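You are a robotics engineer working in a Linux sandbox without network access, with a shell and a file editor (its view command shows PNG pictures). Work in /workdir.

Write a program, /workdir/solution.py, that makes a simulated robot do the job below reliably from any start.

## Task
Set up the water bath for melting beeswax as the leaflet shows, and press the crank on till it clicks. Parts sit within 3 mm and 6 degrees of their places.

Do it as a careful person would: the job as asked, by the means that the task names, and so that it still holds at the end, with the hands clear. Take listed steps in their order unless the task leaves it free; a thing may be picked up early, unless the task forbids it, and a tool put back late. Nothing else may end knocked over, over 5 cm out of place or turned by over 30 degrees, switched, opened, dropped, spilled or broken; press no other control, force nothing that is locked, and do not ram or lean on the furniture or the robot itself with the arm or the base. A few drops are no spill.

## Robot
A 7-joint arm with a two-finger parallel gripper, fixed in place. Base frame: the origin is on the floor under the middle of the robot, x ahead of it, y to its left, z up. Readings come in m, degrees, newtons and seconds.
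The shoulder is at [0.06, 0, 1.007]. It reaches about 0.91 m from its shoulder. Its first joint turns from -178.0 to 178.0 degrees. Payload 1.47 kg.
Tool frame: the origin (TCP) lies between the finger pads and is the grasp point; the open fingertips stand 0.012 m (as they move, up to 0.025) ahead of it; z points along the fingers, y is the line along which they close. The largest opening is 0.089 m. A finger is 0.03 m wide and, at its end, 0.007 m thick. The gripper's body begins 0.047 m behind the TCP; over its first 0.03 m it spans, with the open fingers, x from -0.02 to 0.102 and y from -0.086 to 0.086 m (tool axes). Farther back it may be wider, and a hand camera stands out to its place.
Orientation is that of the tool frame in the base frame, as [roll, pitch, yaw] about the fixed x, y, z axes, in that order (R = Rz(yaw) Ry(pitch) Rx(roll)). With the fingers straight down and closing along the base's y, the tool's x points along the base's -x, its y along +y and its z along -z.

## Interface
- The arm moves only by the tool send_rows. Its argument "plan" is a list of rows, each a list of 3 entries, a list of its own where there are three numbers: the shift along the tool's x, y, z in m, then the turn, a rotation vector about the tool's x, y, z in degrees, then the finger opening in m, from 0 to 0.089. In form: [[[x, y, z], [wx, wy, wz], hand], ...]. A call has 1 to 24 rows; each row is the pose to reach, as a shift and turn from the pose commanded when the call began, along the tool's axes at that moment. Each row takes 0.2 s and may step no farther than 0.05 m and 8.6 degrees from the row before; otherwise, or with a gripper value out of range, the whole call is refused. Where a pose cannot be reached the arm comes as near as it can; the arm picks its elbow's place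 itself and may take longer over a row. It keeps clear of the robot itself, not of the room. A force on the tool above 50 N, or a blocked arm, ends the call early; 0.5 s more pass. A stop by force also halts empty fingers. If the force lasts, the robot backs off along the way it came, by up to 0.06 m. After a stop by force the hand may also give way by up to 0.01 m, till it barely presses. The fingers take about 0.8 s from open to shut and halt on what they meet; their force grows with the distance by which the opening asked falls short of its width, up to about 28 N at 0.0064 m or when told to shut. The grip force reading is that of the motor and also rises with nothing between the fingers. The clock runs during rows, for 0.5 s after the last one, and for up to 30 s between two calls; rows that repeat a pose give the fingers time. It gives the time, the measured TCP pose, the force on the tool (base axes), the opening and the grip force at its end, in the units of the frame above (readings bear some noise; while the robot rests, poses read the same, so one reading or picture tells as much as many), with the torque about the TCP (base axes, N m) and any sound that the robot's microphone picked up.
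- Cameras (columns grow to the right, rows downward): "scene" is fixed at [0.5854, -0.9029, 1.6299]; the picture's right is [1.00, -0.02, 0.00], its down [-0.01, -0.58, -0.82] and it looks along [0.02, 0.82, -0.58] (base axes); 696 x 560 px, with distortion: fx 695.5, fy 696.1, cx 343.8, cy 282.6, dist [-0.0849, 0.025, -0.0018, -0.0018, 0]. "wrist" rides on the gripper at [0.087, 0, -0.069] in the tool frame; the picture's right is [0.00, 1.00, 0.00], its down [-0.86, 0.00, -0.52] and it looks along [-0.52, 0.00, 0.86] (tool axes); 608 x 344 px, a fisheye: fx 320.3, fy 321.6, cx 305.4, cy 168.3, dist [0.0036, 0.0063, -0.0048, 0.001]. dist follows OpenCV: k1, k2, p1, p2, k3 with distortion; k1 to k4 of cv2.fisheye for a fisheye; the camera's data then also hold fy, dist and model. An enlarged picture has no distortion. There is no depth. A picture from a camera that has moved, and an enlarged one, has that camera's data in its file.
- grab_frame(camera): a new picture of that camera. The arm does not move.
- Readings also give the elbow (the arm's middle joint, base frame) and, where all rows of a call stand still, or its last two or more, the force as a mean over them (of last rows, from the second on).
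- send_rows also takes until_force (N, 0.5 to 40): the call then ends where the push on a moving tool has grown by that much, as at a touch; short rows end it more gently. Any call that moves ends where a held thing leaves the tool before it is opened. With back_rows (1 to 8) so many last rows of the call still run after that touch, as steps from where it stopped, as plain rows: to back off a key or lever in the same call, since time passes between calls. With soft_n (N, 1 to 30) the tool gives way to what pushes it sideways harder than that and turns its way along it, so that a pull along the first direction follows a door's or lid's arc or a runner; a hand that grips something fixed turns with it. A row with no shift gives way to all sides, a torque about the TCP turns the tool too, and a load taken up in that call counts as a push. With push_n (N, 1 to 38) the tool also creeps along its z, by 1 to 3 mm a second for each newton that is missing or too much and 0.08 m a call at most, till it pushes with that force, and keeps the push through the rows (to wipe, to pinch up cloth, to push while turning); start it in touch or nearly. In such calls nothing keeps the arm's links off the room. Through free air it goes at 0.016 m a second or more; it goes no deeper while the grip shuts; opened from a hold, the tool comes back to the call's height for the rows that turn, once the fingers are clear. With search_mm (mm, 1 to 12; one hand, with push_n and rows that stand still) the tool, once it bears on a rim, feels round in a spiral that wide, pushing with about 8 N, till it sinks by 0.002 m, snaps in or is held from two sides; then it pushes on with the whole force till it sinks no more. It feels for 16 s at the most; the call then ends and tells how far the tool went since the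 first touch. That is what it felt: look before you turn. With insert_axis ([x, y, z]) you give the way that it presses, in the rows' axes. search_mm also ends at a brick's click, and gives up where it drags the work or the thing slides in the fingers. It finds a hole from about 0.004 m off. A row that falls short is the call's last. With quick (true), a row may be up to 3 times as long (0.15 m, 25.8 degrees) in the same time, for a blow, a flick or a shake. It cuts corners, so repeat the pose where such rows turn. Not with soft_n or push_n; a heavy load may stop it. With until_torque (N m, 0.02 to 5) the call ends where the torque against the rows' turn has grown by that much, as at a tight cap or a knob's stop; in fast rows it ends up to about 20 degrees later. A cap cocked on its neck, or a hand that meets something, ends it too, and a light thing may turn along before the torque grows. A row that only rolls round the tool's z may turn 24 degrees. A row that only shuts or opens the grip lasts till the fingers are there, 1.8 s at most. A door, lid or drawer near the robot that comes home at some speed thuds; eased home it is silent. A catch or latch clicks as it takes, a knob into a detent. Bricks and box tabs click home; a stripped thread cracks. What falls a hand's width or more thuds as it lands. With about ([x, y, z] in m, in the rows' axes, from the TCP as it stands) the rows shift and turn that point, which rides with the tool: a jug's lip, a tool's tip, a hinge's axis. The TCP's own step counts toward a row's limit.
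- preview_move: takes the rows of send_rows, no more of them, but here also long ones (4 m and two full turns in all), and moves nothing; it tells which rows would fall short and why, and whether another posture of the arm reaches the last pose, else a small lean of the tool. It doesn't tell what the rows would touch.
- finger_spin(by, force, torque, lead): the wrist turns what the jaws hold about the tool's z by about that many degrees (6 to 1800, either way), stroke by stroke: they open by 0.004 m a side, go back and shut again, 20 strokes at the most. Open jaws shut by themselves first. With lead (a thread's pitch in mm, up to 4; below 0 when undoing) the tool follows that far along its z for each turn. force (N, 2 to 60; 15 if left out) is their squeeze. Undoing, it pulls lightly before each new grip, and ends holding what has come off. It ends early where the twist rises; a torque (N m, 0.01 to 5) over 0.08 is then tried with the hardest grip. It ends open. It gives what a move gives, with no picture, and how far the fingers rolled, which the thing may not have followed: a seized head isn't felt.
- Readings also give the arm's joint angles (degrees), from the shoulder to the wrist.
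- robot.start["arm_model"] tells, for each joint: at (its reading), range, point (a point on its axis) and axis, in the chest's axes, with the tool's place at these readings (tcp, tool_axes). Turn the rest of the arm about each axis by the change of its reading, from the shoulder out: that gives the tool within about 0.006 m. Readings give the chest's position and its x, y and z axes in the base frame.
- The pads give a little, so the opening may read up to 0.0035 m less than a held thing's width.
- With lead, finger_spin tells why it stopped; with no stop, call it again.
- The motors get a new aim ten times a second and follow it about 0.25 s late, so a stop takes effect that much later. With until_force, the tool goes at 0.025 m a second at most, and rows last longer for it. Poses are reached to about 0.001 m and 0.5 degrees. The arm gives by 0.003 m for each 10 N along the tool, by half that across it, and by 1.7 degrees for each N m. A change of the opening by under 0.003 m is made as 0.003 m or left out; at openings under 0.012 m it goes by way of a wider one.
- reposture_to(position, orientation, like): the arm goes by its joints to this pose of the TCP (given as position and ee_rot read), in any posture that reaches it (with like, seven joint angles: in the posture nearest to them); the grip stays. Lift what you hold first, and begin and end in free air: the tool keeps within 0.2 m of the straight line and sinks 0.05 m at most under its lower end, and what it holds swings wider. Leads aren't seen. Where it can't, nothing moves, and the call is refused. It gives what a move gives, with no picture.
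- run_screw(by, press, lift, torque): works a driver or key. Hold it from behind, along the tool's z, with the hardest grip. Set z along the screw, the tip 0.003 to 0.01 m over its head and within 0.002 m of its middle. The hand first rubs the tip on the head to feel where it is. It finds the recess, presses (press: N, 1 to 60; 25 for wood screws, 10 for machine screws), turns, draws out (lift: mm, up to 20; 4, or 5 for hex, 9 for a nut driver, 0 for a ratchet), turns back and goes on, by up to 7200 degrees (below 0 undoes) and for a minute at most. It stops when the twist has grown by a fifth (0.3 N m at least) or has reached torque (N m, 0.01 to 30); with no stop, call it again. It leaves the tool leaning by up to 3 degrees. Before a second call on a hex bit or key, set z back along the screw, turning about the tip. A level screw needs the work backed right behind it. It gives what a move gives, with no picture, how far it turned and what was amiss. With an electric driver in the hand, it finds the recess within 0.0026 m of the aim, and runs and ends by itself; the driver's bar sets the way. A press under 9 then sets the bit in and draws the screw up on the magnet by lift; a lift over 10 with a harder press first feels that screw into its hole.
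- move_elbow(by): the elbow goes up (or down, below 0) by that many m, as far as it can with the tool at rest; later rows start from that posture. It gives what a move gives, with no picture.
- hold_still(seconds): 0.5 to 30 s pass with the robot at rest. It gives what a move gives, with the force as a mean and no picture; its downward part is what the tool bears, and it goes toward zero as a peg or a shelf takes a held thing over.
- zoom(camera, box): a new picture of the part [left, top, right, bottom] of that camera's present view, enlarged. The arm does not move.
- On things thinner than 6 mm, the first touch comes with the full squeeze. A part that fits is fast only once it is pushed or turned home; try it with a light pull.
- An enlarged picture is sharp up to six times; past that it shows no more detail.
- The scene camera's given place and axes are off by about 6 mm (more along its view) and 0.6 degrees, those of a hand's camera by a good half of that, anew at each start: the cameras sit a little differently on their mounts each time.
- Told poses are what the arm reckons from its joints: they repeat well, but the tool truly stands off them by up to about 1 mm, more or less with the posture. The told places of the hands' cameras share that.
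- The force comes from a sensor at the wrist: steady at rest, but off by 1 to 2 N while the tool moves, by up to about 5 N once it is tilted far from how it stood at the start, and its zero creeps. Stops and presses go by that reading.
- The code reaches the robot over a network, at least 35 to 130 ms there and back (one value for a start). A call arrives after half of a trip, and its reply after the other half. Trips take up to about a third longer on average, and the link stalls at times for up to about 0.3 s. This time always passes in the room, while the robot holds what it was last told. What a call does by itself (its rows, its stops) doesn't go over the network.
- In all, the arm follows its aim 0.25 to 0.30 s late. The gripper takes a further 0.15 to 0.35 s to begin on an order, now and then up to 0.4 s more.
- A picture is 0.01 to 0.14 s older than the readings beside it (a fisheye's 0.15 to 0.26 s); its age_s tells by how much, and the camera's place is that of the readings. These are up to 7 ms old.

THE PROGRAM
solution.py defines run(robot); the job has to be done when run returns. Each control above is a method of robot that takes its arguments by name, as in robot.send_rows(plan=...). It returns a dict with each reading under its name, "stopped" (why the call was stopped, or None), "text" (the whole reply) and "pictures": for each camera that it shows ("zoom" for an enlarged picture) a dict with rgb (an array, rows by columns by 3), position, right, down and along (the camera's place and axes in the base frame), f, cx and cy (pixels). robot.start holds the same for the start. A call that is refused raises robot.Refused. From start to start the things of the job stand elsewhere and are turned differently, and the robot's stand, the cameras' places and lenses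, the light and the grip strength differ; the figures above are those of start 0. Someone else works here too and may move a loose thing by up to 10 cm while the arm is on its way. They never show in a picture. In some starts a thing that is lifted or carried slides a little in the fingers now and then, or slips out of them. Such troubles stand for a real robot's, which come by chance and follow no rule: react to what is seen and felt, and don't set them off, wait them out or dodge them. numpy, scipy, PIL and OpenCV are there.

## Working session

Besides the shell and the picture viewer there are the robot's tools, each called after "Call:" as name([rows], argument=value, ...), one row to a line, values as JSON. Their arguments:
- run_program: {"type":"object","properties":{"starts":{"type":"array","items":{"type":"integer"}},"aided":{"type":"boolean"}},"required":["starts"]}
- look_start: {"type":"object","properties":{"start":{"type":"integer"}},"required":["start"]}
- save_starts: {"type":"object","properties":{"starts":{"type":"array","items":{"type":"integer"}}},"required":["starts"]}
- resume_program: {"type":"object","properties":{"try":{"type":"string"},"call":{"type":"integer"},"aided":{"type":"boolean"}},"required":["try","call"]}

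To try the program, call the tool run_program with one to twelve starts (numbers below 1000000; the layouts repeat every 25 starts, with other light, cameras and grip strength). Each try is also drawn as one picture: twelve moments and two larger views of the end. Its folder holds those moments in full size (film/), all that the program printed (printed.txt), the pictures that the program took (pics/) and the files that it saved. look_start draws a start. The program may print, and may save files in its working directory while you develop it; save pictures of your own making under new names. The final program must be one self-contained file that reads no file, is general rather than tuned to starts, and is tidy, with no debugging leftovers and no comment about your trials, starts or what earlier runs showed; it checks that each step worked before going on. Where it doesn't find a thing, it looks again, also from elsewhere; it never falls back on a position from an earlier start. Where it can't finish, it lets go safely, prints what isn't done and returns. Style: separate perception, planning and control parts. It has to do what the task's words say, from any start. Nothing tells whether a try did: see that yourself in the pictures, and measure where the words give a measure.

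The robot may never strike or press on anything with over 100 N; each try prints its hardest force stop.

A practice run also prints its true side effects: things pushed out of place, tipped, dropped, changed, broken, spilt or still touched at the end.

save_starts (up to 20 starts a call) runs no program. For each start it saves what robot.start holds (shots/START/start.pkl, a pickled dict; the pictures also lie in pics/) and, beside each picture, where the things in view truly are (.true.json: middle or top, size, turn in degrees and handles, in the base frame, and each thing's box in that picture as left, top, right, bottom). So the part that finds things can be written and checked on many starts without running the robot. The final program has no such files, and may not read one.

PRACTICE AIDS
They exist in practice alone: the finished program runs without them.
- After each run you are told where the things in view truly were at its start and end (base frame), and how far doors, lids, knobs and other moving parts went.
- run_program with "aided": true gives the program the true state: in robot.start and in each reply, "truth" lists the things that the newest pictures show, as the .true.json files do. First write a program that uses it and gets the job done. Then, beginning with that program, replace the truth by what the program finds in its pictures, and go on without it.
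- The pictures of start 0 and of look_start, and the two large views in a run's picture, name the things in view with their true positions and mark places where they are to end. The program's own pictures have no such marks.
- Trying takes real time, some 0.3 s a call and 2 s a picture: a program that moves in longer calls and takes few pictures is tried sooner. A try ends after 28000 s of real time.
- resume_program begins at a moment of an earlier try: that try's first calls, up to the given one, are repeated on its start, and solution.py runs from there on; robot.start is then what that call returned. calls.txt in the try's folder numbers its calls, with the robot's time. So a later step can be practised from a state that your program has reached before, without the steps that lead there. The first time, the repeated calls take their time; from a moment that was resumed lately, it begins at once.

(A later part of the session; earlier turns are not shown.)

```bash
cd /workdir && ls -la . src dev && wc -l src/*.py && cat build.sh && cat src/a_geometry.py src/b_shape.py
```

```text
.:
total 168
drwxr-xr-x  9 agent agent   4096 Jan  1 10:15 .
drwxr-xr-x 22 root  root    4096 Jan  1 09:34 ..
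drwxr-xr-x  2 agent agent   4096 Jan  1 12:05 __pycache__
-rwxr-xr-x  1 agent agent    294 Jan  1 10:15 build.sh
drwxr-xr-x  3 agent agent   4096 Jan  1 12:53 dev
drwxr-xr-x  2 agent agent   4096 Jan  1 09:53 pics
drwxr-xr-x 35 agent agent   4096 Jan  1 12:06 runs
drwxr-xr-x 28 agent agent   4096 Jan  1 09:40 shots
-rw-r--r--  1 agent agent    957 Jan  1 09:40 show.py
-rw-r--r--  1 agent agent 126671 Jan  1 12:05 solution.py
drwxr-xr-x  2 agent agent   4096 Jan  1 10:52 src
drwxr-xr-x  3 agent agent   4096 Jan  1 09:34 start0

dev:
total 116
drwxr-xr-x 3 agent agent 4096 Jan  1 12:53 .
drwxr-xr-x 9 agent agent 4096 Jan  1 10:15 ..
drwxr-xr-x 2 agent agent 4096 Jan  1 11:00 cache
-rw-r--r-- 1 agent agent 2433 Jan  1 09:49 collect.py
-rw-r--r-- 1 agent agent 2202 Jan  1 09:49 collect2.py
-rw-r--r-- 1 agent agent 5304 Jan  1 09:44 core0.py
-rwxr-xr-x 1 agent agent  198 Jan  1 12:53 lg
-rw-r--r-- 1 agent agent 1548 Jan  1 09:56 lib.py
-rw-r--r-- 1 agent agent 6251 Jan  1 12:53 logger.py
-rw-r--r-- 1 agent agent  737 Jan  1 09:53 m2.py
-rw-r--r-- 1 agent agent 2549 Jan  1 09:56 meas.py
-rw-r--r-- 1 agent agent  703 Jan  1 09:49 mont.py
-rw-r--r-- 1 agent agent 1931 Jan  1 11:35 rec.py
-rw-r--r-- 1 agent agent 1196 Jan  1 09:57 st0.py
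-rw-r--r-- 1 agent agent  170 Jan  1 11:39 sub.py
-rw-r--r-- 1 agent agent 2203 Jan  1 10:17 survey_only.py
-rw-r--r-- 1 agent agent 1315 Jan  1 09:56 t1.py
-rw-r--r-- 1 agent agent 1088 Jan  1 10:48 t10.py
-rw-r--r-- 1 agent agent 1166 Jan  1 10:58 t11.py
-rw-r--r-- 1 agent agent 1814 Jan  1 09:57 t2.py
-rw-r--r-- 1 agent agent  847 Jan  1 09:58 t3.py
-rw-r--r-- 1 agent agent  984 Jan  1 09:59 t4.py
-rw-r--r-- 1 agent agent 1297 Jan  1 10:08 t5.py
-rw-r--r-- 1 agent agent  871 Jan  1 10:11 t6.py
-rw-r--r-- 1 agent agent 2095 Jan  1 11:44 t7.py
-rw-r--r-- 1 agent agent  499 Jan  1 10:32 t8.py
-rw-r--r-- 1 agent agent 1660 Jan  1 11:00 t9.py

src:
total 152
drwxr-xr-x 2 agent agent  4096 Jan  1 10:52 .
drwxr-xr-x 9 agent agent  4096 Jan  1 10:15 ..
-rw-r--r-- 1 agent agent  5402 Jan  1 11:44 a_geometry.py
-rw-r--r-- 1 agent agent  8907 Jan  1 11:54 b_shape.py
-rw-r--r-- 1 agent agent 10955 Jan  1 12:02 c_parts.py
-rw-r--r-- 1 agent agent 15740 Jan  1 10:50 d_fit.py
-rw-r--r-- 1 agent agent 13864 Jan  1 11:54 e_scan.py
-rw-r--r-- 1 agent agent 14759 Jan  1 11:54 f_world.py
-rw-r--r-- 1 agent agent  9900 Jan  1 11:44 g_plan.py
-rw-r--r-- 1 agent agent 13258 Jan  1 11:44 h_grasp.py
-rw-r--r-- 1 agent agent  4977 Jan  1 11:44 i_arm.py
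-rw-r--r-- 1 agent agent  9429 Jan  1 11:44 j_observe.py
-rw-r--r-- 1 agent agent 13234 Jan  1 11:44 k_job.py
   162 src/a_geometry.py
   188 src/b_shape.py
   202 src/c_parts.py
   319 src/d_fit.py
   240 src/e_scan.py
   279 src/f_world.py
   175 src/g_plan.py
   236 src/h_grasp.py
   109 src/i_arm.py
   186 src/j_observe.py
   297 src/k_job.py
  2393 total
#!/bin/bash
# usage: build.sh [extra files]
cd /workdir
python3 - "$@" <<'P'
import sys,glob
parts=[open(f).read().strip('\n') for f in sorted(glob.glob('src/*.py'))+sys.argv[1:]]
open('solution.py','w').write('\n\n\n'.join(parts)+'\n')
P
python3 -m py_compile solution.py && wc -l solution.py
"""Sets up the water bath of the leaflet.

In the leaflet's order: the stand stays where it is; then come the tea light, the
pan, the cover, the beaker, the paddle, the lid, the crank and the thermometer.

The file has five parts: geometry, the shapes of the things, perception, planning
and control. Lengths are in metres, except that shapes are drawn in millimetres.
"""
import collections
import contextlib
import copy
import functools
import itertools

import cv2
import numpy as np
from scipy.spatial import ConvexHull
from scipy.spatial.transform import Rotation, Slerp

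# ======================================================================
# Geometry
# ======================================================================

MM = 0.001
X, Y, Z = np.eye(3)


def unit(v):
    v = np.asarray(v, float)
    return v / np.maximum(np.linalg.norm(v, axis=-1, keepdims=True), 1e-12)


def rotation(vector):
    return Rotation.from_rotvec(vector).as_matrix()


def rotation_vector(matrix):
    return Rotation.from_matrix(matrix).as_rotvec()


def about(axis, degrees):
    return rotation(np.radians(degrees) * np.asarray(axis, float))


def frame(turn=np.eye(3), origin=(0.0, 0.0, 0.0)):
    pose = np.eye(4)
    pose[:3, :3], pose[:3, 3] = turn, origin
    return pose


def frames(turns, origins):
    """A stack of poses; either argument may be one for all."""
    poses = np.tile(np.eye(4), np.broadcast_shapes(np.shape(turns)[:-2], np.shape(origins)[:-1]) + (1, 1))
    poses[:, :3, :3], poses[:, :3, 3] = turns, origins
    return poses


def inverse(pose):
    return frame(pose[:3, :3].T, -pose[:3, :3].T @ pose[:3, 3])


def spun(pose, degrees):
    """The pose turned about its own z; several angles give a stack."""
    degrees = np.asarray(degrees, float)
    return pose @ (frames(about(Z, degrees[:, None]), np.zeros(3)) if degrees.ndim else frame(about(Z, degrees)))


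def backed(tool, distance):
    """The tool drawn back along its fingers."""
    return tool @ frame(origin=-distance * Z)


def tilt(pose):
    """Degrees between a pose's z and the vertical."""
    return np.degrees(np.arccos(np.clip(pose[..., 2, 2], -1, 1)))


def carry(pose, points):
    """Points of a frame in its parent's axes; a stack of poses gives a stack of point sets."""
    moved = np.asarray(points) @ np.swapaxes(pose[..., :3, :3], -1, -2)
    return moved + (pose[:3, 3] if pose.ndim == 2 else pose[:, None, :3, 3])


def shifted(pose, shift):
    """The pose (or stack of poses) moved along the base's axes."""
    moved = pose.copy()
    moved[..., :3, 3] += shift
    return moved


def twisted(pose, twist):
    """The pose shifted by twist[:3] and turned by twist[3:], both in its own axes."""
    return pose @ frame(rotation(twist[3:]), twist[:3])


def angle_between(a, b):
    return float(np.degrees(np.arccos(np.clip(unit(a) @ unit(b), -1, 1))))


def turn_onto(a, b):
    """The shortest rotation that takes direction a to direction b."""
    return about(unit(np.cross(a, b)), angle_between(a, b))


def levelled(pose):
    """The pose stood upright, facing the same way."""
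    return frame(about(Z, heading(pose[:3, 0])), pose[:3, 3])


def unspun(pose, like):
    """The pose turned about its own z to come as near as it can to another."""
    return frame(turn_onto(like[:3, 2], pose[:3, 2]) @ like[:3, :3], pose[:3, 3])


def pose_gap(a, b):
    """Distance and angle (degrees) between two poses."""
    return (float(np.linalg.norm(a[:3, 3] - b[:3, 3])),
            float(np.degrees(np.linalg.norm(rotation_vector(a[:3, :3].T @ b[:3, :3])))))


def between(a, b, share):
    """The pose that share of the way from a to b."""
    turn = rotation_vector(a[:3, :3].T @ b[:3, :3])
    return frame(a[:3, :3] @ rotation(turn * share), a[:3, 3] + (b[:3, 3] - a[:3, 3]) * share)


def straight_path(a, b, step=0.02, degrees=6.0):
    """Evenly spaced poses from a (left out) to b."""
    distance, angle = pose_gap(a, b)
    count = int(max(1, np.ceil(distance / step), np.ceil(angle / degrees)))
    return np.array([between(a, b, share) for share in np.arange(1, count + 1) / count])


def step_lengths(path, step, degrees):
    """The path's steps, counted in the given distance or angle, whichever makes more."""
    turns = rotation_vector(np.swapaxes(path[:-1, :3, :3], 1, 2) @ path[1:, :3, :3])
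    return np.maximum(np.linalg.norm(np.diff(path[:, :3, 3], axis=0), axis=1) / step,
                      np.degrees(np.linalg.norm(turns, axis=1)) / degrees)


def paced(path, step, degrees):
    """Poses along the path (its start left out) that are no farther apart than given, with a gentle start and end."""
    progress = np.r_[0, np.cumsum(step_lengths(path, step, degrees) + 1e-6)]
    count = int(np.ceil(progress[-1])) + (2 if progress[-1] > 2 else 0)
    pace = np.minimum(3, np.minimum(np.arange(count), np.arange(count)[::-1]) + 1)
    marks = np.minimum(np.cumsum(pace) / pace.sum(), 1) * progress[-1]
    turns = Slerp(progress, Rotation.from_matrix(path[:, :3, :3]))(marks).as_matrix()
    return frames(turns, np.transpose([np.interp(marks, progress, axis) for axis in path[:, :3, 3].T]))


def ramp(value, low, high):
    return np.clip((value - low) / (high - low), 0, 1)


def wrap(degrees, period=360.0):
    return (degrees + period / 2) % period - period / 2


def heading(direction):
    return float(np.degrees(np.arctan2(direction[1], direction[0])))


# ======================================================================
# Shapes
# ======================================================================

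class Solid:
    """A convex block given by its bounding planes, with an optional convex bore."""

    def __init__(self, planes, corners, bore=None):
        self.planes, self.corners, self.bore = planes, corners, bore
        self.centre = (corners.min(0) + corners.max(0)) / 2
        self.radius = np.linalg.norm(corners - self.centre, axis=1).max()

    def distance(self, points):
        """Signed distance of points; never more than the true one."""
        distance = (points @ self.planes[:, :3].T - self.planes[:, 3]).max(-1)
        if self.bore is not None:
            distance = np.maximum(distance, -self.bore.distance(points))
        return distance

    def skin(self, spacing):
        low, high = self.corners.min(0), self.corners.max(0)
        axes = [np.linspace(a, b, int(np.ceil((b - a) / spacing)) + 1) for a, b in zip(low, high)]
        points = np.stack(np.meshgrid(*axes), -1).reshape(-1, 3)
        points = points[np.abs(self.distance(points)) < 0.55 * spacing]
        heights = points @ self.planes[:, :3].T - self.planes[:, 3]
        points = points - np.maximum(heights.max(1), 0)[:, None] * self.planes[heights.argmax(1), :3]
        return points[self.distance(points) < 0.0005]

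    def span(self, points, eye, shrink):
        """Where the lines from points (0) to the eye (1) enter and leave the block."""
        room = self.planes[:, 3] - shrink - points @ self.planes[:, :3].T
        rate = (eye - points) @ self.planes[:, :3].T
        cross = room / np.where(np.abs(rate) < 1e-12, 1e-12, rate)
        return (np.where(rate <= -1e-12, cross, 0.0).max(1).clip(0, None),
                np.where(rate > -1e-12, cross, 1.0).min(1).clip(None, 1))

    def hides(self, points, eye, shrink):
        enter, leave = self.span(points, eye, shrink)
        hidden = enter < leave
        if self.bore is not None:
            bore_enter, bore_leave = self.bore.span(points, eye, -shrink)
            hidden &= ~((bore_enter <= enter) & (bore_leave >= leave))
        return hidden


def block(x, y, z, bore=None):
    """A box between the given limits (mm)."""
    low, high = np.sort(np.array([x, y, z], float), axis=1).T * MM
    planes = np.vstack([np.c_[np.eye(3), high], np.c_[-np.eye(3), -low]])
    return Solid(planes, np.array(list(itertools.product(*zip(low, high)))), bore)


def hull(corners):
    """The convex block spanned by the corners (mm)."""
    corners = np.array(corners, float) * MM
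    return Solid(np.unique(ConvexHull(corners).equations.round(7), axis=0) * [1, 1, 1, -1], corners)


def turned(profile, x=0.0, bore=None):
    """A convex body of revolution about an upright axis at x; profile: (radius, z) upwards, mm."""
    profile, centre = np.array(profile, float) * MM, X * x * MM
    sides = 32 if profile[:, 0].max() > 0.015 else 16
    angles = np.arange(sides) * 2 * np.pi / sides
    outward = np.c_[np.cos(angles), np.sin(angles), np.zeros(sides)]
    planes = [[0, 0, -1, -profile[0, 1]], [0, 0, 1, profile[-1, 1]]]
    for (r0, z0), (r1, z1) in zip(profile, profile[1:]):
        normals = unit(outward * (z1 - z0) - Z * (r1 - r0))
        touch = centre + outward * r0 * np.cos(np.pi / sides) + Z * z0
        planes.extend(np.c_[normals, (normals * touch).sum(1)])
    return Solid(np.array(planes), np.vstack([centre + outward * r + Z * z for r, z in profile]), bore)


def bore(radius, x=0.0):
    return turned([(radius, -500), (radius, 500)], x)


def line(a, b, weight=1.0, spacing=2.5):
    """Samples of a straight edge: rows of point, direction and weight."""
    a, b = np.array(a, float), np.array(b, float)
    count = max(2, int(np.linalg.norm(b - a) / spacing))
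    steps = (np.arange(count)[:, None] + 0.5) / count
    return np.c_[(a + (b - a) * steps) * MM, np.tile(unit(b - a), (count, 1)), np.full(count, weight)]


def loop(corners, weight=1.0, spacing=2.5):
    return np.vstack([line(a, b, weight, spacing) for a, b in zip(corners, corners[1:] + corners[:1])])


def rectangle(half_x, half_y, z, weight=1.0, x=0.0, spacing=4.0):
    return loop([(x + i * half_x, j * half_y, z) for i, j in ((1, 1), (-1, 1), (-1, -1), (1, -1))],
                weight, spacing)


def uprights(half_x, half_y, z0, z1, weight=1.0):
    return np.vstack([line((i * half_x, j * half_y, z0), (i * half_x, j * half_y, z1), weight, 4.0)
                      for i in (1, -1) for j in (1, -1)])


def circle(radius, z, weight=1.0, x=0.0):
    count = int(max(16, 2.6 * radius))
    angles = np.arange(count) * 2 * np.pi / count
    cos, sin, zero = np.cos(angles), np.sin(angles), np.zeros(count)
    return np.c_[(x + radius * cos) * MM, radius * sin * MM, zero + z * MM, -sin, cos, zero, zero + weight]


def flank(profile, weight=1.0, x=0.0):
    """Samples of a surface of revolution, whose outline depends on the view: x, radius, z, slope, weight."""
    rows = []
    for (r0, z0), (r1, z1) in zip(profile, profile[1:]):
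        samples = line((r0, 0, z0), (r1, 0, z1), weight, 1.8)
        rows.extend([x * MM, r, z, (r1 - r0) / (z1 - z0), weight] for r, z in samples[:, [0, 2]])
    return np.array(rows)


class Shape:
    """What a thing fills (solids), the edges that it shows and some spots of known colour.

    facing tells, for colours that show on one side only, which way that side looks."""

    def __init__(self, solids, edges=(), flanks=(), spots=None, facing=None, clear=False):
        self.solids, self.facing, self.clear = solids, facing or {}, clear
        self.edges = np.vstack([np.zeros((0, 7)), *edges])
        self.flanks = np.vstack([np.zeros((0, 5)), *flanks])
        self.spots = {colour: np.array(points, float) * MM for colour, points in (spots or {}).items()}
        self.corners = np.vstack([solid.corners for solid in solids])
        self.low, self.high = self.corners.min(0), self.corners.max(0)
        self.centre = (self.low + self.high) / 2
        self.radius = np.linalg.norm(self.corners - self.centre, axis=1).max()

    def contours(self, eye):
        """Edge and outline samples as seen from the eye, hidden ones included."""
        x, radius, z, slope, weight = self.flanks.T
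        sideways = np.maximum(np.hypot(eye[0] - x, eye[1]), 1e-6)
        cosine = (radius + slope * (eye[2] - z)) / sideways
        rows = [self.edges]
        for sign in (1, -1):
            angle = np.arctan2(eye[1], eye[0] - x) + sign * np.arccos(cosine.clip(-1, 1))
            cos, sin = np.cos(angle), np.sin(angle)
            along = unit(np.c_[slope * cos, slope * sin, np.ones(len(x))])
            rows.append(np.c_[x + radius * cos, radius * sin, z, along, weight][np.abs(cosine) < 0.97])
        return np.vstack(rows)

    @functools.lru_cache(maxsize=None)
    def sketch(self, direction):
        """A few dozen contour samples that are visible from a direction."""
        eye = self.centre + unit(direction) * (0.35 + 2 * self.radius)
        rows = self.contours(eye)
        weight = rows[:, 6] * np.linalg.norm(np.cross(rows[:, 3:6], unit(direction)), axis=1)
        weight = np.where(self.hides(rows[:, :3], eye, 0.0002), 1e-9, weight)
        return rows[np.searchsorted(np.cumsum(weight), (np.arange(56) + 0.5) / 56 * weight.sum())]

    @functools.lru_cache(maxsize=None)
    def skin(self, spacing):
        """Points all over the surface."""
        return np.vstack([solid.skin(spacing) for solid in self.solids])

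    def mass_centre(self):
        volumes = [ConvexHull(solid.corners).volume for solid in self.solids]
        return np.average([solid.centre for solid in self.solids], axis=0, weights=volumes)

    def probe(self):
        """Points all over the surface, each with the extra room that it should keep: none."""
        return np.pad(self.skin(max(0.003, self.radius / 14)), ((0, 0), (0, 1)))

    def hides(self, points, eye, shrink):
        hidden = np.zeros(len(points), bool)
        if self.clear or not len(points):
            return hidden
        rays = unit(eye - points)
        for solid in self.solids:
            offset = solid.centre - points
            near = ~hidden & (np.linalg.norm(np.cross(offset, rays), axis=1) < solid.radius + abs(shrink))
            if near.any():
                hidden[near] = solid.hides(points[near], eye, shrink)
        return hidden

    def distance(self, points, reach=0.03):
        """Signed distance of each point, capped at reach."""
        distance = np.full(len(points), reach)
        for solid in self.solids:
            near = ((points > solid.corners.min(0) - reach) & (points < solid.corners.max(0) + reach)).all(1)
            if near.any():
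                distance[near] = np.minimum(distance[near], solid.distance(points[near]))
        return distance
```

```bash
cd /workdir && cat src/c_parts.py src/d_fit.py
```

```text
def ring_of(radius, z, count=8, x=0.0):
    return [(x + radius * np.cos(a), radius * np.sin(a), z) for a in np.arange(count) * 2 * np.pi / count]


def grid_of(xs, ys, z):
    return [(x, y, z) for x in xs for y in ys]


def board_shape():
    corners = [(i * (330 - inset), j * (160 - inset), z) for i in (1, -1) for j in (1, -1)
               for inset, z in ((0.2, 0), (0.2, 8.5), (2.5, 10))]
    return Shape([hull(corners)], [rectangle(329.8, 159.8, 8.5, spacing=10.0)])


def leaflet_shape():
    sheet = [(210, 0, 3), (210, 146, 261), (-210, 146, 261), (-210, 0, 3)]
    return Shape([hull(sheet + [(210, 193, 0), (-210, 193, 0)])], [loop(sheet, spacing=10.0)])


def stand_shape():
    solids = [block((-87.7, 87.7), (-57.7, 57.7), (0, 5.8)), turned([(23.5, 6), (23.5, 11)], bore=bore(20)),
              block((-87, 87), (-57, 57), (41, 45), block((-72, 72), (-42, 42), (0, 99))),
              block((-85, 85), (-55, 55), (45, 55), block((-80, 80), (-50, 50), (0, 99)))]
    solids += [block((i * 77, i * 87), (j * 47, j * 57), (6, 41)) for i in (1, -1) for j in (1, -1)]
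    edges = [rectangle(87.7, 57.7, 5.7, 0.6), rectangle(87, 57, 45, 0.6), rectangle(87, 57, 41.2, 0.5),
             rectangle(72, 42, 45, 0.5), rectangle(72, 42, 41.2, 0.5), rectangle(85, 55, 54.8),
             rectangle(82, 52, 54.8, 0.5), circle(23.5, 11, 0.7), circle(20, 11, 0.7)]
    return Shape(solids, edges, spots={"dark": grid_of((-60, -30, 30, 60), (-25, 25), 6)})


def tealight_shape():
    return Shape([turned([(19, 0), (19, 16)])], [circle(18.25, 16), circle(19, 0.5, 0.5)],
                 [flank([(19, 1), (19, 15)], 0.7)], {"yellow": ring_of(10, 16), "plain": ring_of(10, 0)},
                 facing={"yellow": Z, "plain": -Z})


def pan_shape():
    walls = block((-78, 78), (-48, 48), (0, 55), block((-75, 75), (-45, 45), (3, 99)))
    edges = [rectangle(78, 48, 55), rectangle(75, 45, 55), rectangle(78, 48, 0.2, 0.3), uprights(78, 48, 0, 55, 0.6)]
    edges += [line((-35, y, 7), (35, y, 7), 0.3, 4.0) for y in (-20, -14, -3, 3, 14, 20)]
    trivet = block((-35, 35), (-20, 20), (0, 7))
    return Shape([walls, trivet], edges, spots={"plain": grid_of((-50, 0, 50), (-25, 25), 50)})


SOCKET_X = 57


def cover_shape():
    knob = [(-57 + i * x, j * y, z) for i in (1, -1) for j in (1, -1)
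            for x, y, z in ((14, 5, 11), (12, 7, 11), (14, 5, 30), (12, 7, 30), (12, 5, 32))]
    solids = [block((-81, 81), (-51, 51), (6, 11), bore(28)), block((-74, 74), (-44, 44), (0, 6), bore(28)),
              hull(knob), turned([(9, 11), (9, 23)], SOCKET_X, bore(2.6, SOCKET_X))]
    edges = [rectangle(81, 51, 10.9), rectangle(81, 51, 6.1, 0.4), circle(30, 11), circle(28, 8.7),
             circle(9.1, 23, 1, SOCKET_X), circle(5.5, 23, 1, SOCKET_X)]
    edges += [line((-67, y, 31), (-47, y, 31)) for y in (5.7, -5.7)]
    edges += [line((x, y, 14), (x, y, 29), 0.5) for x in (-69.2, -44.8) for y in (5.7, -5.7)]
    return Shape(solids, edges, spots={"red": grid_of((-65, -25, 25, 65), (-40, 40), 11), "dark": [(-57, 0, 26)]})


def beaker_shape():
    edges = [circle(27, 85), circle(24, 85, 0.6), circle(27, 0.6, 0.4), circle(24, 4.5, 0.4)]
    edges += [circle(27.1, z, 0.5) for z in (25, 45, 65)]
    return Shape([turned([(27, 0), (27, 85)], bore=turned([(24, 4), (24, 99)]))], edges,
                 [flank([(27, 2), (27, 83)])], {"plain": [(0, 0, z) for z in (10, 25, 40)]}, clear=True)


def paddle_shape():
    shaft = [(4, 0), (4, 109), (2.5, 112)]
    blade = np.vstack([line((5, y, 45), (19, y, 45)) for y in (2, -2)]
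                      + [line((22, y, 4), (22, y, 42), 0.7) for y in (2, -2)])
    edges = [np.c_[blade[:, :3] @ about(Z, a).T, blade[:, 3:6] @ about(Z, a).T, blade[:, 6]] for a in (0, 90, 180, 270)]
    solids = [turned(shaft), block((-22, 22), (-2, 2), (0, 45)), block((-2, 2), (-22, 22), (0, 45))]
    return Shape(solids, edges + [circle(2.5, 112)], [flank([(3.9, 46), (3.9, 109), (2.5, 112)])],
                 {"blue": [(0, 0, z) for z in (15, 30, 45, 70, 95)]})


def lid_shape():
    solids = [turned([(28.5, 6), (28.5, 16)], bore=bore(4.6)), turned([(21, 0), (23, 6)], bore=bore(4.6))]
    return Shape(solids, [circle(28.5, 16), circle(4.6, 16), circle(28.5, 5.9, 0.5)],
                 [flank([(28.5, 6), (28.5, 16)], 0.6)], {"white": ring_of(16, 16)})


HUB_TOP = 0.0198


def crank_shape():
    hub, handle = [(11, 0), (11, 18), (9.5, 19.8)], [(5, 5), (7.5, 13), (7.5, 26), (4.9, 29)]
    solids = [turned(hub, bore=turned([(4.3, -9), (4.3, 15)])), block((8, 45.8), (-5.8, 5.8), (0.2, 4.8)),
              turned(handle, 40)]
    edges = [circle(11, 0), circle(9.5, 19.8, 0.5), circle(11, 18), circle(4.9, 29, 1, 40), circle(7.5, 26, 0.3, 40)]
    edges += [line((11, y, z), (45, y, z)) for y in (5.7, -5.7) for z in (0.3, 4.7)]
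    edges += [line((45.7, -5, z), (45.7, 5, z)) for z in (0.3, 4.7)]
    return Shape(solids, edges, [flank(hub), flank(handle, 1, 40)],
                 {"dark": ring_of(4, 10, 4), "wood": [(40, 0, 16), (40, 0, 22)]})


def thermometer_shape():
    stem, neck, dial = [(0.6, 0), (2, 4), (2, 47.5)], [(5, 47.5), (5, 54)], [(16, 54), (17.5, 55.8), (17.5, 66)]
    edges = [circle(17.5, 66), circle(16.1, 66), circle(17.5, 55.8, 0.7), circle(5, 47.5, 0.4)]
    return Shape([turned(stem), turned(neck), turned(dial)], edges, [flank(stem, 0.6), flank(neck, 0.6), flank(dial)],
                 {"plain": ring_of(8, 61, 4)})


def holder_shape():
    foot, post = [(30, 0), (30, 2.8), (29, 4)], [(8, 4), (8, 55)]
    return Shape([turned(foot), turned(post, bore=bore(2.6))],
                 [circle(30, 2.7, 0.5), circle(29, 4), circle(8, 55), circle(4.9, 55)], [flank(post)],
                 {"plain": ring_of(20, 4)})


SHAPES = {"board": board_shape(), "leaflet": leaflet_shape(), "stand": stand_shape(), "tealight": tealight_shape(),
          "pan": pan_shape(), "cover": cover_shape(), "beaker": beaker_shape(), "paddle": paddle_shape(),
          "lid": lid_shape(), "crank": crank_shape(), "thermometer": thermometer_shape(), "holder": holder_shape()}

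FENCE_SHAPE = Shape([block((-400, 400), (-220, 220), (0, 130))], clear=True)

# After how many degrees about its own z a thing looks the same again; 0 for round ones.
SYMMETRY = {"board": 180, "leaflet": 360, "stand": 180, "tealight": 0, "pan": 180, "cover": 360, "beaker": 0,
            "paddle": 90, "lid": 0, "crank": 360, "thermometer": 0, "holder": 0}

# Where a part belongs: on which thing, where on it, at which turns (None for any) and how deep
# it goes in (all mm and degrees).
Seat = collections.namedtuple("Seat", "parent x z turns depth")
SEATS = {"tealight": Seat("stand", 0, 6.5, None, 4.5),
         "pan": Seat("stand", 0, 45.7, (0, 180), 9.3),
         "cover": Seat("pan", 0, 48.7, (0, 180), 6.3),
         "beaker": Seat("cover", 0, -41.5, None, 52.5),
         "paddle": Seat("beaker", 0, 5.3, (0, 90, 180, 270), 79.7),
         "lid": Seat("beaker", 0, 78.7, None, 38.6),
         "crank": Seat("paddle", 0, 99.5, (0, 90, 180, 270), 12.5),
         "thermometer": Seat("cover", SOCKET_X, -24.5, None, 47.5)}

# Where the pads may pinch a part: along an upright line at (x, y) from low to high, closing along
# the azimuth on that width (mm and degrees), and what speaks against it.
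Hold = collections.namedtuple("Hold", "x y low high azimuth width cost")
HUB_HOLDS = [Hold(0, 0, 2, 18, azimuth, 22, abs(azimuth - 90) / 200) for azimuth in range(45, 136, 15)]
HOLDS = {"tealight": [Hold(0, 0, 3, 16, 90, 38, 0)],
         "pan": [Hold(x, y, 28, 55, 90, 3, abs(x) / 80) for x in (0, -25, 25) for y in (46.5, -46.5)]
                + [Hold(x, 0, 28, 55, 0, 3, 0.8) for x in (76.5, -76.5)],
         "cover": [Hold(-57, 0, 13, 30, 0, 28, 0), Hold(-57, 0, 13, 30, 90, 14, 0.2)]
                  + [Hold(SOCKET_X, 0, 12, 23, azimuth, 18, 1.0 + abs(azimuth) / 60) for azimuth in range(-60, 91, 30)],
         "beaker": [Hold(0, 0, 60, 85, 90, 54, 0)],
         "paddle": [Hold(0, 0, 86, 109, azimuth, 8, 0) for azimuth in range(0, 180, 15)],
         "lid": [Hold(0, 0, 6, 16, 90, 57, 0)],
         "crank": HUB_HOLDS + [Hold(18.25, 0, 9, 23, azimuth, 58.5, 0.8) for azimuth in (0, -6, 6)]
                  + [Hold(0, 0, 6, 18, azimuth, 22, 0.8) for azimuth in (0, -15, 15)],
         "thermometer": [Hold(0, 0, 56, 66, 90, 35, 0), Hold(0, 0, 18, 45, 90, 4, 1.0)]}

OPEN = 0.089
LINK_RADIUS, LINK_SHADOW = 0.062, 0.085
WRIST_CAMERA = frame(about(Y, -31.1) @ about(Z, 90), (0.087, 0.0, -0.069))


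def fingertip(opening):
    """How far the fingertips stand ahead of the TCP; the fingers swing on links 55 mm long."""
    return np.sqrt(0.055 ** 2 - (opening / 2 - 0.009) ** 2) - 0.03


@functools.lru_cache(maxsize=None)
def finger_shape(opening):
    half, tip = opening / 2 / MM, fingertip(opening) / MM
    solids = []
    for side in (1, -1):
        outline = [(x, side * (half + y), tip + z) for y in (0.2, 7)
                   for x, z in ((16, -39), (16, -3), (13, 0), (-13, 0), (-16, -3), (-16, -39))]
        solids += [hull(outline), block((-10, 10), (side * (half + 7), side * (half + 14)), (tip - 45, tip - 16))]
    return Shape(solids)


CAMERA_SHAPE = Shape([block((66, 104), (-14, 14), (-92, -52)),
                      hull([(x, y, z + dz) for x, z in ((30, -124), (75, -92)) for y in (6, -6) for dz in (7, -7)])])


@functools.lru_cache(maxsize=None)
def palm_shape(opening):
    """The hand behind the fingers: links, body and the box on its back."""
    half, tip = opening / 2 / MM, fingertip(opening) / MM
    solids = [hull([(i * x, j * 52, z) for x, z in ((20, -47), (38, -145)) for i in (1, -1) for j in (1, -1)]),
              block((-58, -30), (-15, 15), (-125, -85)), turned([(48, -200), (48, -145)])]
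    for side in (1, -1):
        inner = [(half + 4, tip - 42), (half + 12, tip - 39), (half + 18, tip - 46), (26, -80), (14, -76)]
        outer = [(half + 12, tip - 42), (half + 32, tip - 57), (min(half + 53, 87), tip - 72),
                 (min(half + 53, 87), -86), (45, -95), (half + 8, tip - 52)]
        for outline, width in ((inner, 16), (outer, 10)):
            solids.append(hull([(x, side * y, z) for y, z in outline for x in (width, -width)]))
    return Shape(solids)


@functools.lru_cache(maxsize=None)
def hand_shape(opening):
    """The whole hand, with those edges of the fingers that the wrist camera sees against the background."""
    half, tip = opening / 2 / MM, fingertip(opening) / MM
    edges = []
    for side in (1, -1):
        pad = side * (half + 0.2)
        edges += [line((-14.5, pad, tip - 33), (-14.5, pad, tip - 5), 1.0, 1.0),
                  line((-11, pad, tip - 0.85), (9, pad, tip - 0.85), 1.0, 1.0),
                  line((14.5, side * (half + 2.5), tip - 0.5), (14.5, side * (half + 6), tip - 0.5), 1.0, 0.3),
                  line((16, side * (half + 7.05), tip - 14), (16, side * (half + 7.05), tip - 4), 1.0, 0.7)]
    return Shape(finger_shape(opening).solids + palm_shape(opening).solids, edges)


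# ======================================================================
# Perception: pictures, and fitting shapes to their edges
# ======================================================================

DIRECTIONS = 8
EDGE_NOISE = 0.0004
FINE_BLURS = (0.001, 0.0007, 0.0005, 0.0004, 0.0003)


class Body:
    """A shape at a pose: in the base frame or, while it is held, in the tool frame."""

    def __init__(self, name, shape, pose, held=False):
        self.name, self.shape, self.pose, self.held = name, shape, pose, held

    def placed(self, tool):
        return tool @ self.pose if self.held else self.pose

    def moved(self, pose, held=False):
        return Body(self.name, self.shape, pose, held)

    @property
    def centre(self):
        return carry(self.pose, self.shape.centre)


def hand_body(opening):
    return Body("hand", hand_shape(round(opening, 4)), np.eye(4), held=True)


CAMERA_BODY = Body("camera", CAMERA_SHAPE, np.eye(4), held=True)


def camera_pose(picture):
    axes = np.c_[picture["right"], picture["down"], picture["along"]]
    return frame(Rotation.from_matrix(axes).as_matrix(), picture["position"])


class Camera:
    """A camera's lens, how far it truly sits from its told place (error) and how the board's colour looks to it."""

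    def __init__(self, name, picture, mount_doubt, view_doubt):
        self.name, self.mount_doubt, self.view_doubt = name, mount_doubt, view_doubt
        self.error, self.beige = np.zeros(6), None
        self.fisheye = picture.get("model") == "fisheye"
        self.focus = np.array([picture["f"], picture.get("fy", picture["f"])])
        self.middle = np.array([picture["cx"], picture["cy"]])
        self.dist = picture.get("dist", [0.0] * 5)
        self.size = np.array(picture["rgb"].shape[1::-1])

    def pixels(self, points):
        """Where points in the camera's axes appear in its plain, distorted picture."""
        flat = points[:, :2] / np.maximum(points[:, 2:], 1e-3)
        r, k = np.maximum(np.linalg.norm(flat, axis=1, keepdims=True), 1e-9), self.dist
        if self.fisheye:
            angle = np.arctan(r)
            scale = angle * np.polyval([k[3], k[2], k[1], k[0], 1], angle ** 2) / r
        else:
            scale = np.polyval([k[1], k[0], 1], np.minimum(r, 1.0) ** 2)
        return flat * scale * self.focus + self.middle


class View:
    """An undistorted picture with the camera's pose and the hand's state."""

    COLOUR_AXES = np.array([[1 / 3, 1 / 3, 1 / 3], [0.9, -0.9, 0.0], [0.35, 0.35, -0.7]], np.float32)

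    def __init__(self, picture, camera, tool, opening, links=np.zeros((0, 3))):
        self.rgb, self.camera, self.opening, self.links = picture["rgb"], camera, opening, links
        self.focus, self.middle = picture["f"], np.array([picture["cx"], picture["cy"]])
        self.told, self.size = camera_pose(picture), np.array(self.rgb.shape[1::-1])
        if camera.name == "wrist":
            self.told[:3, 3] = carry(tool, WRIST_CAMERA[:3, 3])
            tool = self.told @ inverse(WRIST_CAMERA)
        self.tool, self.slip = tool, np.zeros(6)
        self.hand = [hand_body(opening)] + [CAMERA_BODY] * (camera.name != "wrist")
        self._levels, self._oriented = {}, None

    @property
    def pose(self):
        return twisted(twisted(self.told, self.camera.error), self.slip)

    def project(self, points):
        """Pixels and depths of points in the base frame."""
        local = carry(inverse(self.pose), points)
        depth = np.maximum(local[..., 2], 1e-3)
        return local[..., :2] / depth[..., None] * self.focus + self.middle, depth

    def inside(self, pixels, margin=2):
        return ((pixels > margin) & (pixels < self.size - 1 - margin)).all(-1)

    def level(self, halvings):
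        """Log brightness and two colour channels, halved in size so often, and their grain."""
        if halvings not in self._levels:
            if halvings:
                image = cv2.pyrDown(self.level(halvings - 1)[0])
            else:
                image = cv2.GaussianBlur(self.rgb.astype(np.float32), (0, 0), 0.7)
                image = np.log(image + 25.0) @ self.COLOUR_AXES.T
            self._levels[halvings] = image, float(np.median(np.linalg.norm(np.diff(image[::4], axis=1), axis=2)))
        return self._levels[halvings]

    def oriented_edges(self):
        """For each of the directions, how strong (0 to 255) an edge runs that way through each pixel."""
        if self._oriented is None:
            image, grain = self.level(0)
            image = cv2.GaussianBlur(image, (0, 0), 0.8)
            dx, dy = (cv2.Sobel(image, cv2.CV_32F, *order, scale=0.25) for order in ((1, 0), (0, 1)))
            cosine, sine = (dy * dy - dx * dx).sum(2), -2 * (dx * dy).sum(2)
            slope = np.sqrt(np.hypot(cosine, sine))
            sharp = (slope - cv2.blur(slope, (9, 9))).clip(0, None)
            strength = 255 * sharp ** 2 / (sharp ** 2 + (0.8 * grain + 0.008) ** 2)
            angle, steps = np.arctan2(sine, cosine), np.arange(DIRECTIONS, dtype=np.float32)[:, None, None]
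            likeness = np.cos(angle - steps * np.float32(2 * np.pi / DIRECTIONS)).clip(0, None)
            self._oriented = (strength * likeness ** 2).astype(np.uint8)
        return self._oriented


def sample(image, pixels):
    """The image's values at an array of pixel positions."""
    grid = pixels.reshape(len(pixels), -1, 2).astype(np.float32)
    values = cv2.remap(image, grid, None, cv2.INTER_LINEAR, borderMode=cv2.BORDER_REPLICATE)
    return values.reshape(pixels.shape[:-1] + image.shape[2:])


def hidden_by(bodies, links, tool, eye, points, own=None):
    """Which points the bodies or the arm's links hide from the eye; the hand gets a safety rim."""
    rays, links = unit(points - eye), links - eye
    nearest = np.minimum(rays @ links.T, np.linalg.norm(points - eye, axis=1)[:, None]).clip(0, None)
    hidden = ((links ** 2).sum(1) - 2 * nearest * (rays @ links.T) + nearest ** 2 < LINK_SHADOW ** 2).any(1)
    for body in bodies:
        back = inverse(body.placed(tool))
        shrink = 0.0002 if body is own else -0.001 if body.name in ("hand", "camera") else 0.0005
        hidden[~hidden] = body.shape.hides(carry(back, points[~hidden]), carry(back, eye), shrink)
    return hidden


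class Trace:
    """A body's visible contour points in one view, and the picture's edges across each of them."""

    STEPS = 24

    def __init__(self, view, body, others, reach):
        self.view, self.body = view, body
        pose, eye = body.placed(view.tool), view.pose[:3, 3]
        rows = body.shape.contours(carry(inverse(pose), eye))
        points, along = carry(pose, rows[:, :3]), rows[:, 3:6] @ pose[:3, :3].T
        pixels, depth = view.project(points)
        tangent = (view.project(points + along * 1e-4)[0] - pixels) * (depth / view.focus / 1e-4)[:, None]
        keep = view.inside(pixels, 4) & (np.linalg.norm(tangent, axis=1) > 0.25)
        keep[keep] = ~hidden_by([body] + others, view.links, view.tool, eye, points[keep], body)
        self.rows, self.points, self.pixels = rows[keep], points[keep], pixels[keep]
        self.weight = rows[keep, 6] * np.minimum(1.0, np.linalg.norm(tangent[keep], axis=1) + 0.2)
        self.count = int(keep.sum())
        if not self.count:
            return
        tangent = unit(tangent[keep])
        self.normal = np.c_[-tangent[:, 1], tangent[:, 0]]
        slant = ((self.pixels - view.middle) * self.normal).sum(1) / view.focus
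        self.gradient = np.c_[self.normal, -slant] @ view.pose[:3, :3].T
        self._read_edges(tangent, depth[keep] / view.focus, reach)

    def _read_edges(self, tangent, grain_size, reach):
        """Fills offsets (m across the contour) and strengths (0 to 1) of the edges within reach."""
        pixel = float(np.median(grain_size))
        halvings = int(max(0, np.ceil(np.log2(reach / pixel / self.STEPS))))
        image, grain = self.view.level(halvings)
        scale = 2 ** halvings
        half = int(np.clip(np.ceil(reach / pixel / scale), 4, self.STEPS)) + 3
        across = np.arange(-half, half + 1)
        taps = np.linspace(-1, 1, 5) * np.clip(0.0009 / pixel / scale, 1.0, 5.0)
        grid = (self.pixels[:, None, None] / scale + across[:, None, None] * self.normal[:, None, None]
                + taps[:, None] * tangent[:, None, None])
        profile = sample(image, grid).mean(2)
        slope = np.linalg.norm(profile[:, 2:] - profile[:, :-2], axis=2)
        padded = np.pad(slope, ((0, 0), (2, 2)), mode="edge")
        before, here, after = slope[:, :-2], slope[:, 1:-1], slope[:, 2:]
        sharp = here - 0.7 * np.minimum(padded[:, :-6], padded[:, 6:])
        strength = sharp ** 2 / (sharp ** 2 + (2.0 * grain + 0.015) ** 2)
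        self.strength = np.where((here > before) & (here >= after) & (sharp > 0), strength, 0.0)
        bend = np.maximum(2 * here - before - after, 1e-9)
        self.step = (grain_size * scale)[:, None]
        self.offsets = (across[2:-2] + np.clip(0.5 * (after - before) / bend, -0.5, 0.5)) * self.step

    def rates(self, pose):
        """How each offset changes as the contour is twisted in the axes of the given frame."""
        lever = np.cross(self.points - pose[:3, 3], self.gradient)
        return np.c_[self.gradient @ pose[:3, :3], lever @ pose[:3, :3]]

    def body_rates(self, pivot):
        """The same for a frame that is given as the body's pose is."""
        return self.rates(self.view.tool @ pivot if self.body.held else pivot)

    def support(self, shift, blur):
        """Each edge's strength, faded with its distance from the shifted contour."""
        blur = np.maximum(blur, 0.8 * self.step)
        return self.strength * np.exp(-0.5 * ((self.offsets - shift) / blur) ** 2)

    def match(self, blur):
        """The offset of the best edge for each point, and the trust in it."""
        support = self.support(0.0, blur)
        best = support.argmax(1)[:, None]
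        return (np.take_along_axis(self.offsets, best, 1)[:, 0],
                np.take_along_axis(support, best, 1)[:, 0] * self.weight)

    def accumulate(self, normal, right, rates, blur):
        """Adds the matched edges to the normal equations of a least-squares problem."""
        offset, trust = self.match(blur)
        weighted = rates.T * trust / (EDGE_NOISE ** 2 + 4 * self.step[:, 0] ** 2)
        return normal + weighted @ rates, right + weighted @ offset

    def ratings(self, shifts, blur):
        """The summed support for each of many sets of shifts."""
        grid = np.arange(-self.STEPS - 1, self.STEPS + 2)
        table = np.stack([self.support(k * self.step, blur).max(1) for k in grid], 1) * self.weight[:, None]
        table[:, [0, -1]] = 0
        index = np.rint(shifts / self.step[:, 0]).astype(int).clip(grid[0], grid[-1]) - grid[0]
        return table[np.arange(self.count), index].sum(1)


def traces_of(body, views, scene, reach):
    traces = []
    for view in views:
        others = [other for other in [*scene, *view.hand] if other.name != body.name]
        traces.append(Trace(view, body, others, reach))
    return [trace for trace in traces if trace.count]


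def doubt(shift, tilt, spin=None, lift=None):
    """Standard deviations of a twist: shift and lift in m, tilt and spin (about z) in degrees."""
    spin, lift = tilt if spin is None else spin, shift if lift is None else lift
    return np.r_[shift, shift, lift, np.radians([tilt, tilt, spin])]


def pivot_of(body):
    """The frame in which a body's doubt is given: at its middle or, if it is held, between the pads."""
    return frame(origin=0.012 * Z if body.held else body.centre)


def twist_body(body, pivot, twist):
    body.pose = twisted(pivot, twist) @ inverse(pivot) @ body.pose


def hunt(body, views, scene, spread, rounds=2):
    """Random search, within the spread, for the pose at which the contours find most edges."""
    random = np.random.default_rng(0)
    for _ in range(rounds):
        pivot = pivot_of(body)
        reach = 2.2 * max(spread[:3].max(), 0.7 * spread[3:].max() * body.shape.radius, 0.0007)
        traces = traces_of(body, views, scene, reach)
        if not traces:
            return
        rates = [trace.body_rates(pivot) for trace in traces]
        seeds = np.zeros((1, 6))
        for width, count in ((1.0, 2500), (0.3, 1000), (0.1, 500)):
            twists = seeds[random.integers(len(seeds), size=count)] + random.normal(size=(count, 6)) * spread * width
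            twists[:len(seeds)] = seeds
            blur = reach * (0.02 + 0.07 * width)
            rating = sum(trace.ratings(twists @ rate.T, blur) for trace, rate in zip(traces, rates))
            rating *= np.exp(-0.01 * ((twists / spread) ** 2).sum(1))
            seeds = twists[np.argsort(-rating)[:10]]
        twist_body(body, pivot, seeds[0])
        spread = spread * 0.4


def settle(body, views, scene, spread):
    """Least-squares polish of a pose; returns its agreement."""
    done = np.zeros(6)
    for blur in FINE_BLURS:
        pivot = pivot_of(body)
        normal, right = np.diag(spread ** -2.0), -done / spread ** 2
        for trace in traces_of(body, views, scene, 3 * blur):
            normal, right = trace.accumulate(normal, right, trace.body_rates(pivot), blur)
        twist = np.linalg.solve(normal, right)
        twist_body(body, pivot, twist)
        done += twist
    return agreement(body, views, scene)


def agreement(body, views, scene, blur=0.0005):
    """The share of a body's visible contours that lies on edges of the pictures."""
    traces = traces_of(body, views, scene, 3 * blur)
    return sum(trace.match(blur)[1].sum() for trace in traces) / (sum(t.weight.sum() for t in traces) + 5.0)


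def share_in_sight(body, view, scene):
    """How much of a body's contours the view shows, of those that face it."""
    eye = carry(inverse(body.placed(view.tool)), view.pose[:3, 3])
    facing = ~body.shape.hides(body.shape.contours(eye)[:, :3], eye, 0.0002)
    return sum(trace.count for trace in traces_of(body, [view], scene, 0.001)) / max(facing.sum(), 1)


def adjust(free, known, views, scene, cameras, blurs):
    """Joint least squares for the free bodies (pairs of body and spread), the cameras' mounts and each view's slip."""
    bodies = [body for body, _ in free]
    column = {id(item): slice(6 * i, 6 * i + 6) for i, item in enumerate(bodies + cameras + views)}
    sigma = np.concatenate([spread for _, spread in free] + [camera.mount_doubt for camera in cameras]
                           + [view.camera.view_doubt for view in views])
    done = np.concatenate([np.zeros(6 * len(free))] + [c.error for c in cameras] + [view.slip for view in views])
    for blur in blurs:
        normal, right = np.diag(sigma ** -2.0), -done / sigma ** 2
        for body in bodies + known:
            for trace in traces_of(body, views, scene, 3 * blur):
                rates, view = np.zeros((trace.count, len(sigma))), trace.view
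                if body in bodies:
                    rates[:, column[id(body)]] = trace.body_rates(pivot_of(body))
                if not (body.held and view.camera.name == "wrist"):
                    rates[:, column[id(view)]] = -trace.rates(view.pose)
                if view.camera in cameras:
                    rates[:, column[id(view.camera)]] = -trace.rates(view.pose)
                normal, right = trace.accumulate(normal, right, rates, blur)
        change = np.linalg.solve(normal, right)
        done = done + change
        for body in bodies:
            twist_body(body, pivot_of(body), change[column[id(body)]])
        for camera in cameras:
            camera.error = done[column[id(camera)]]
        for view in views:
            view.slip = done[column[id(view)]]
```

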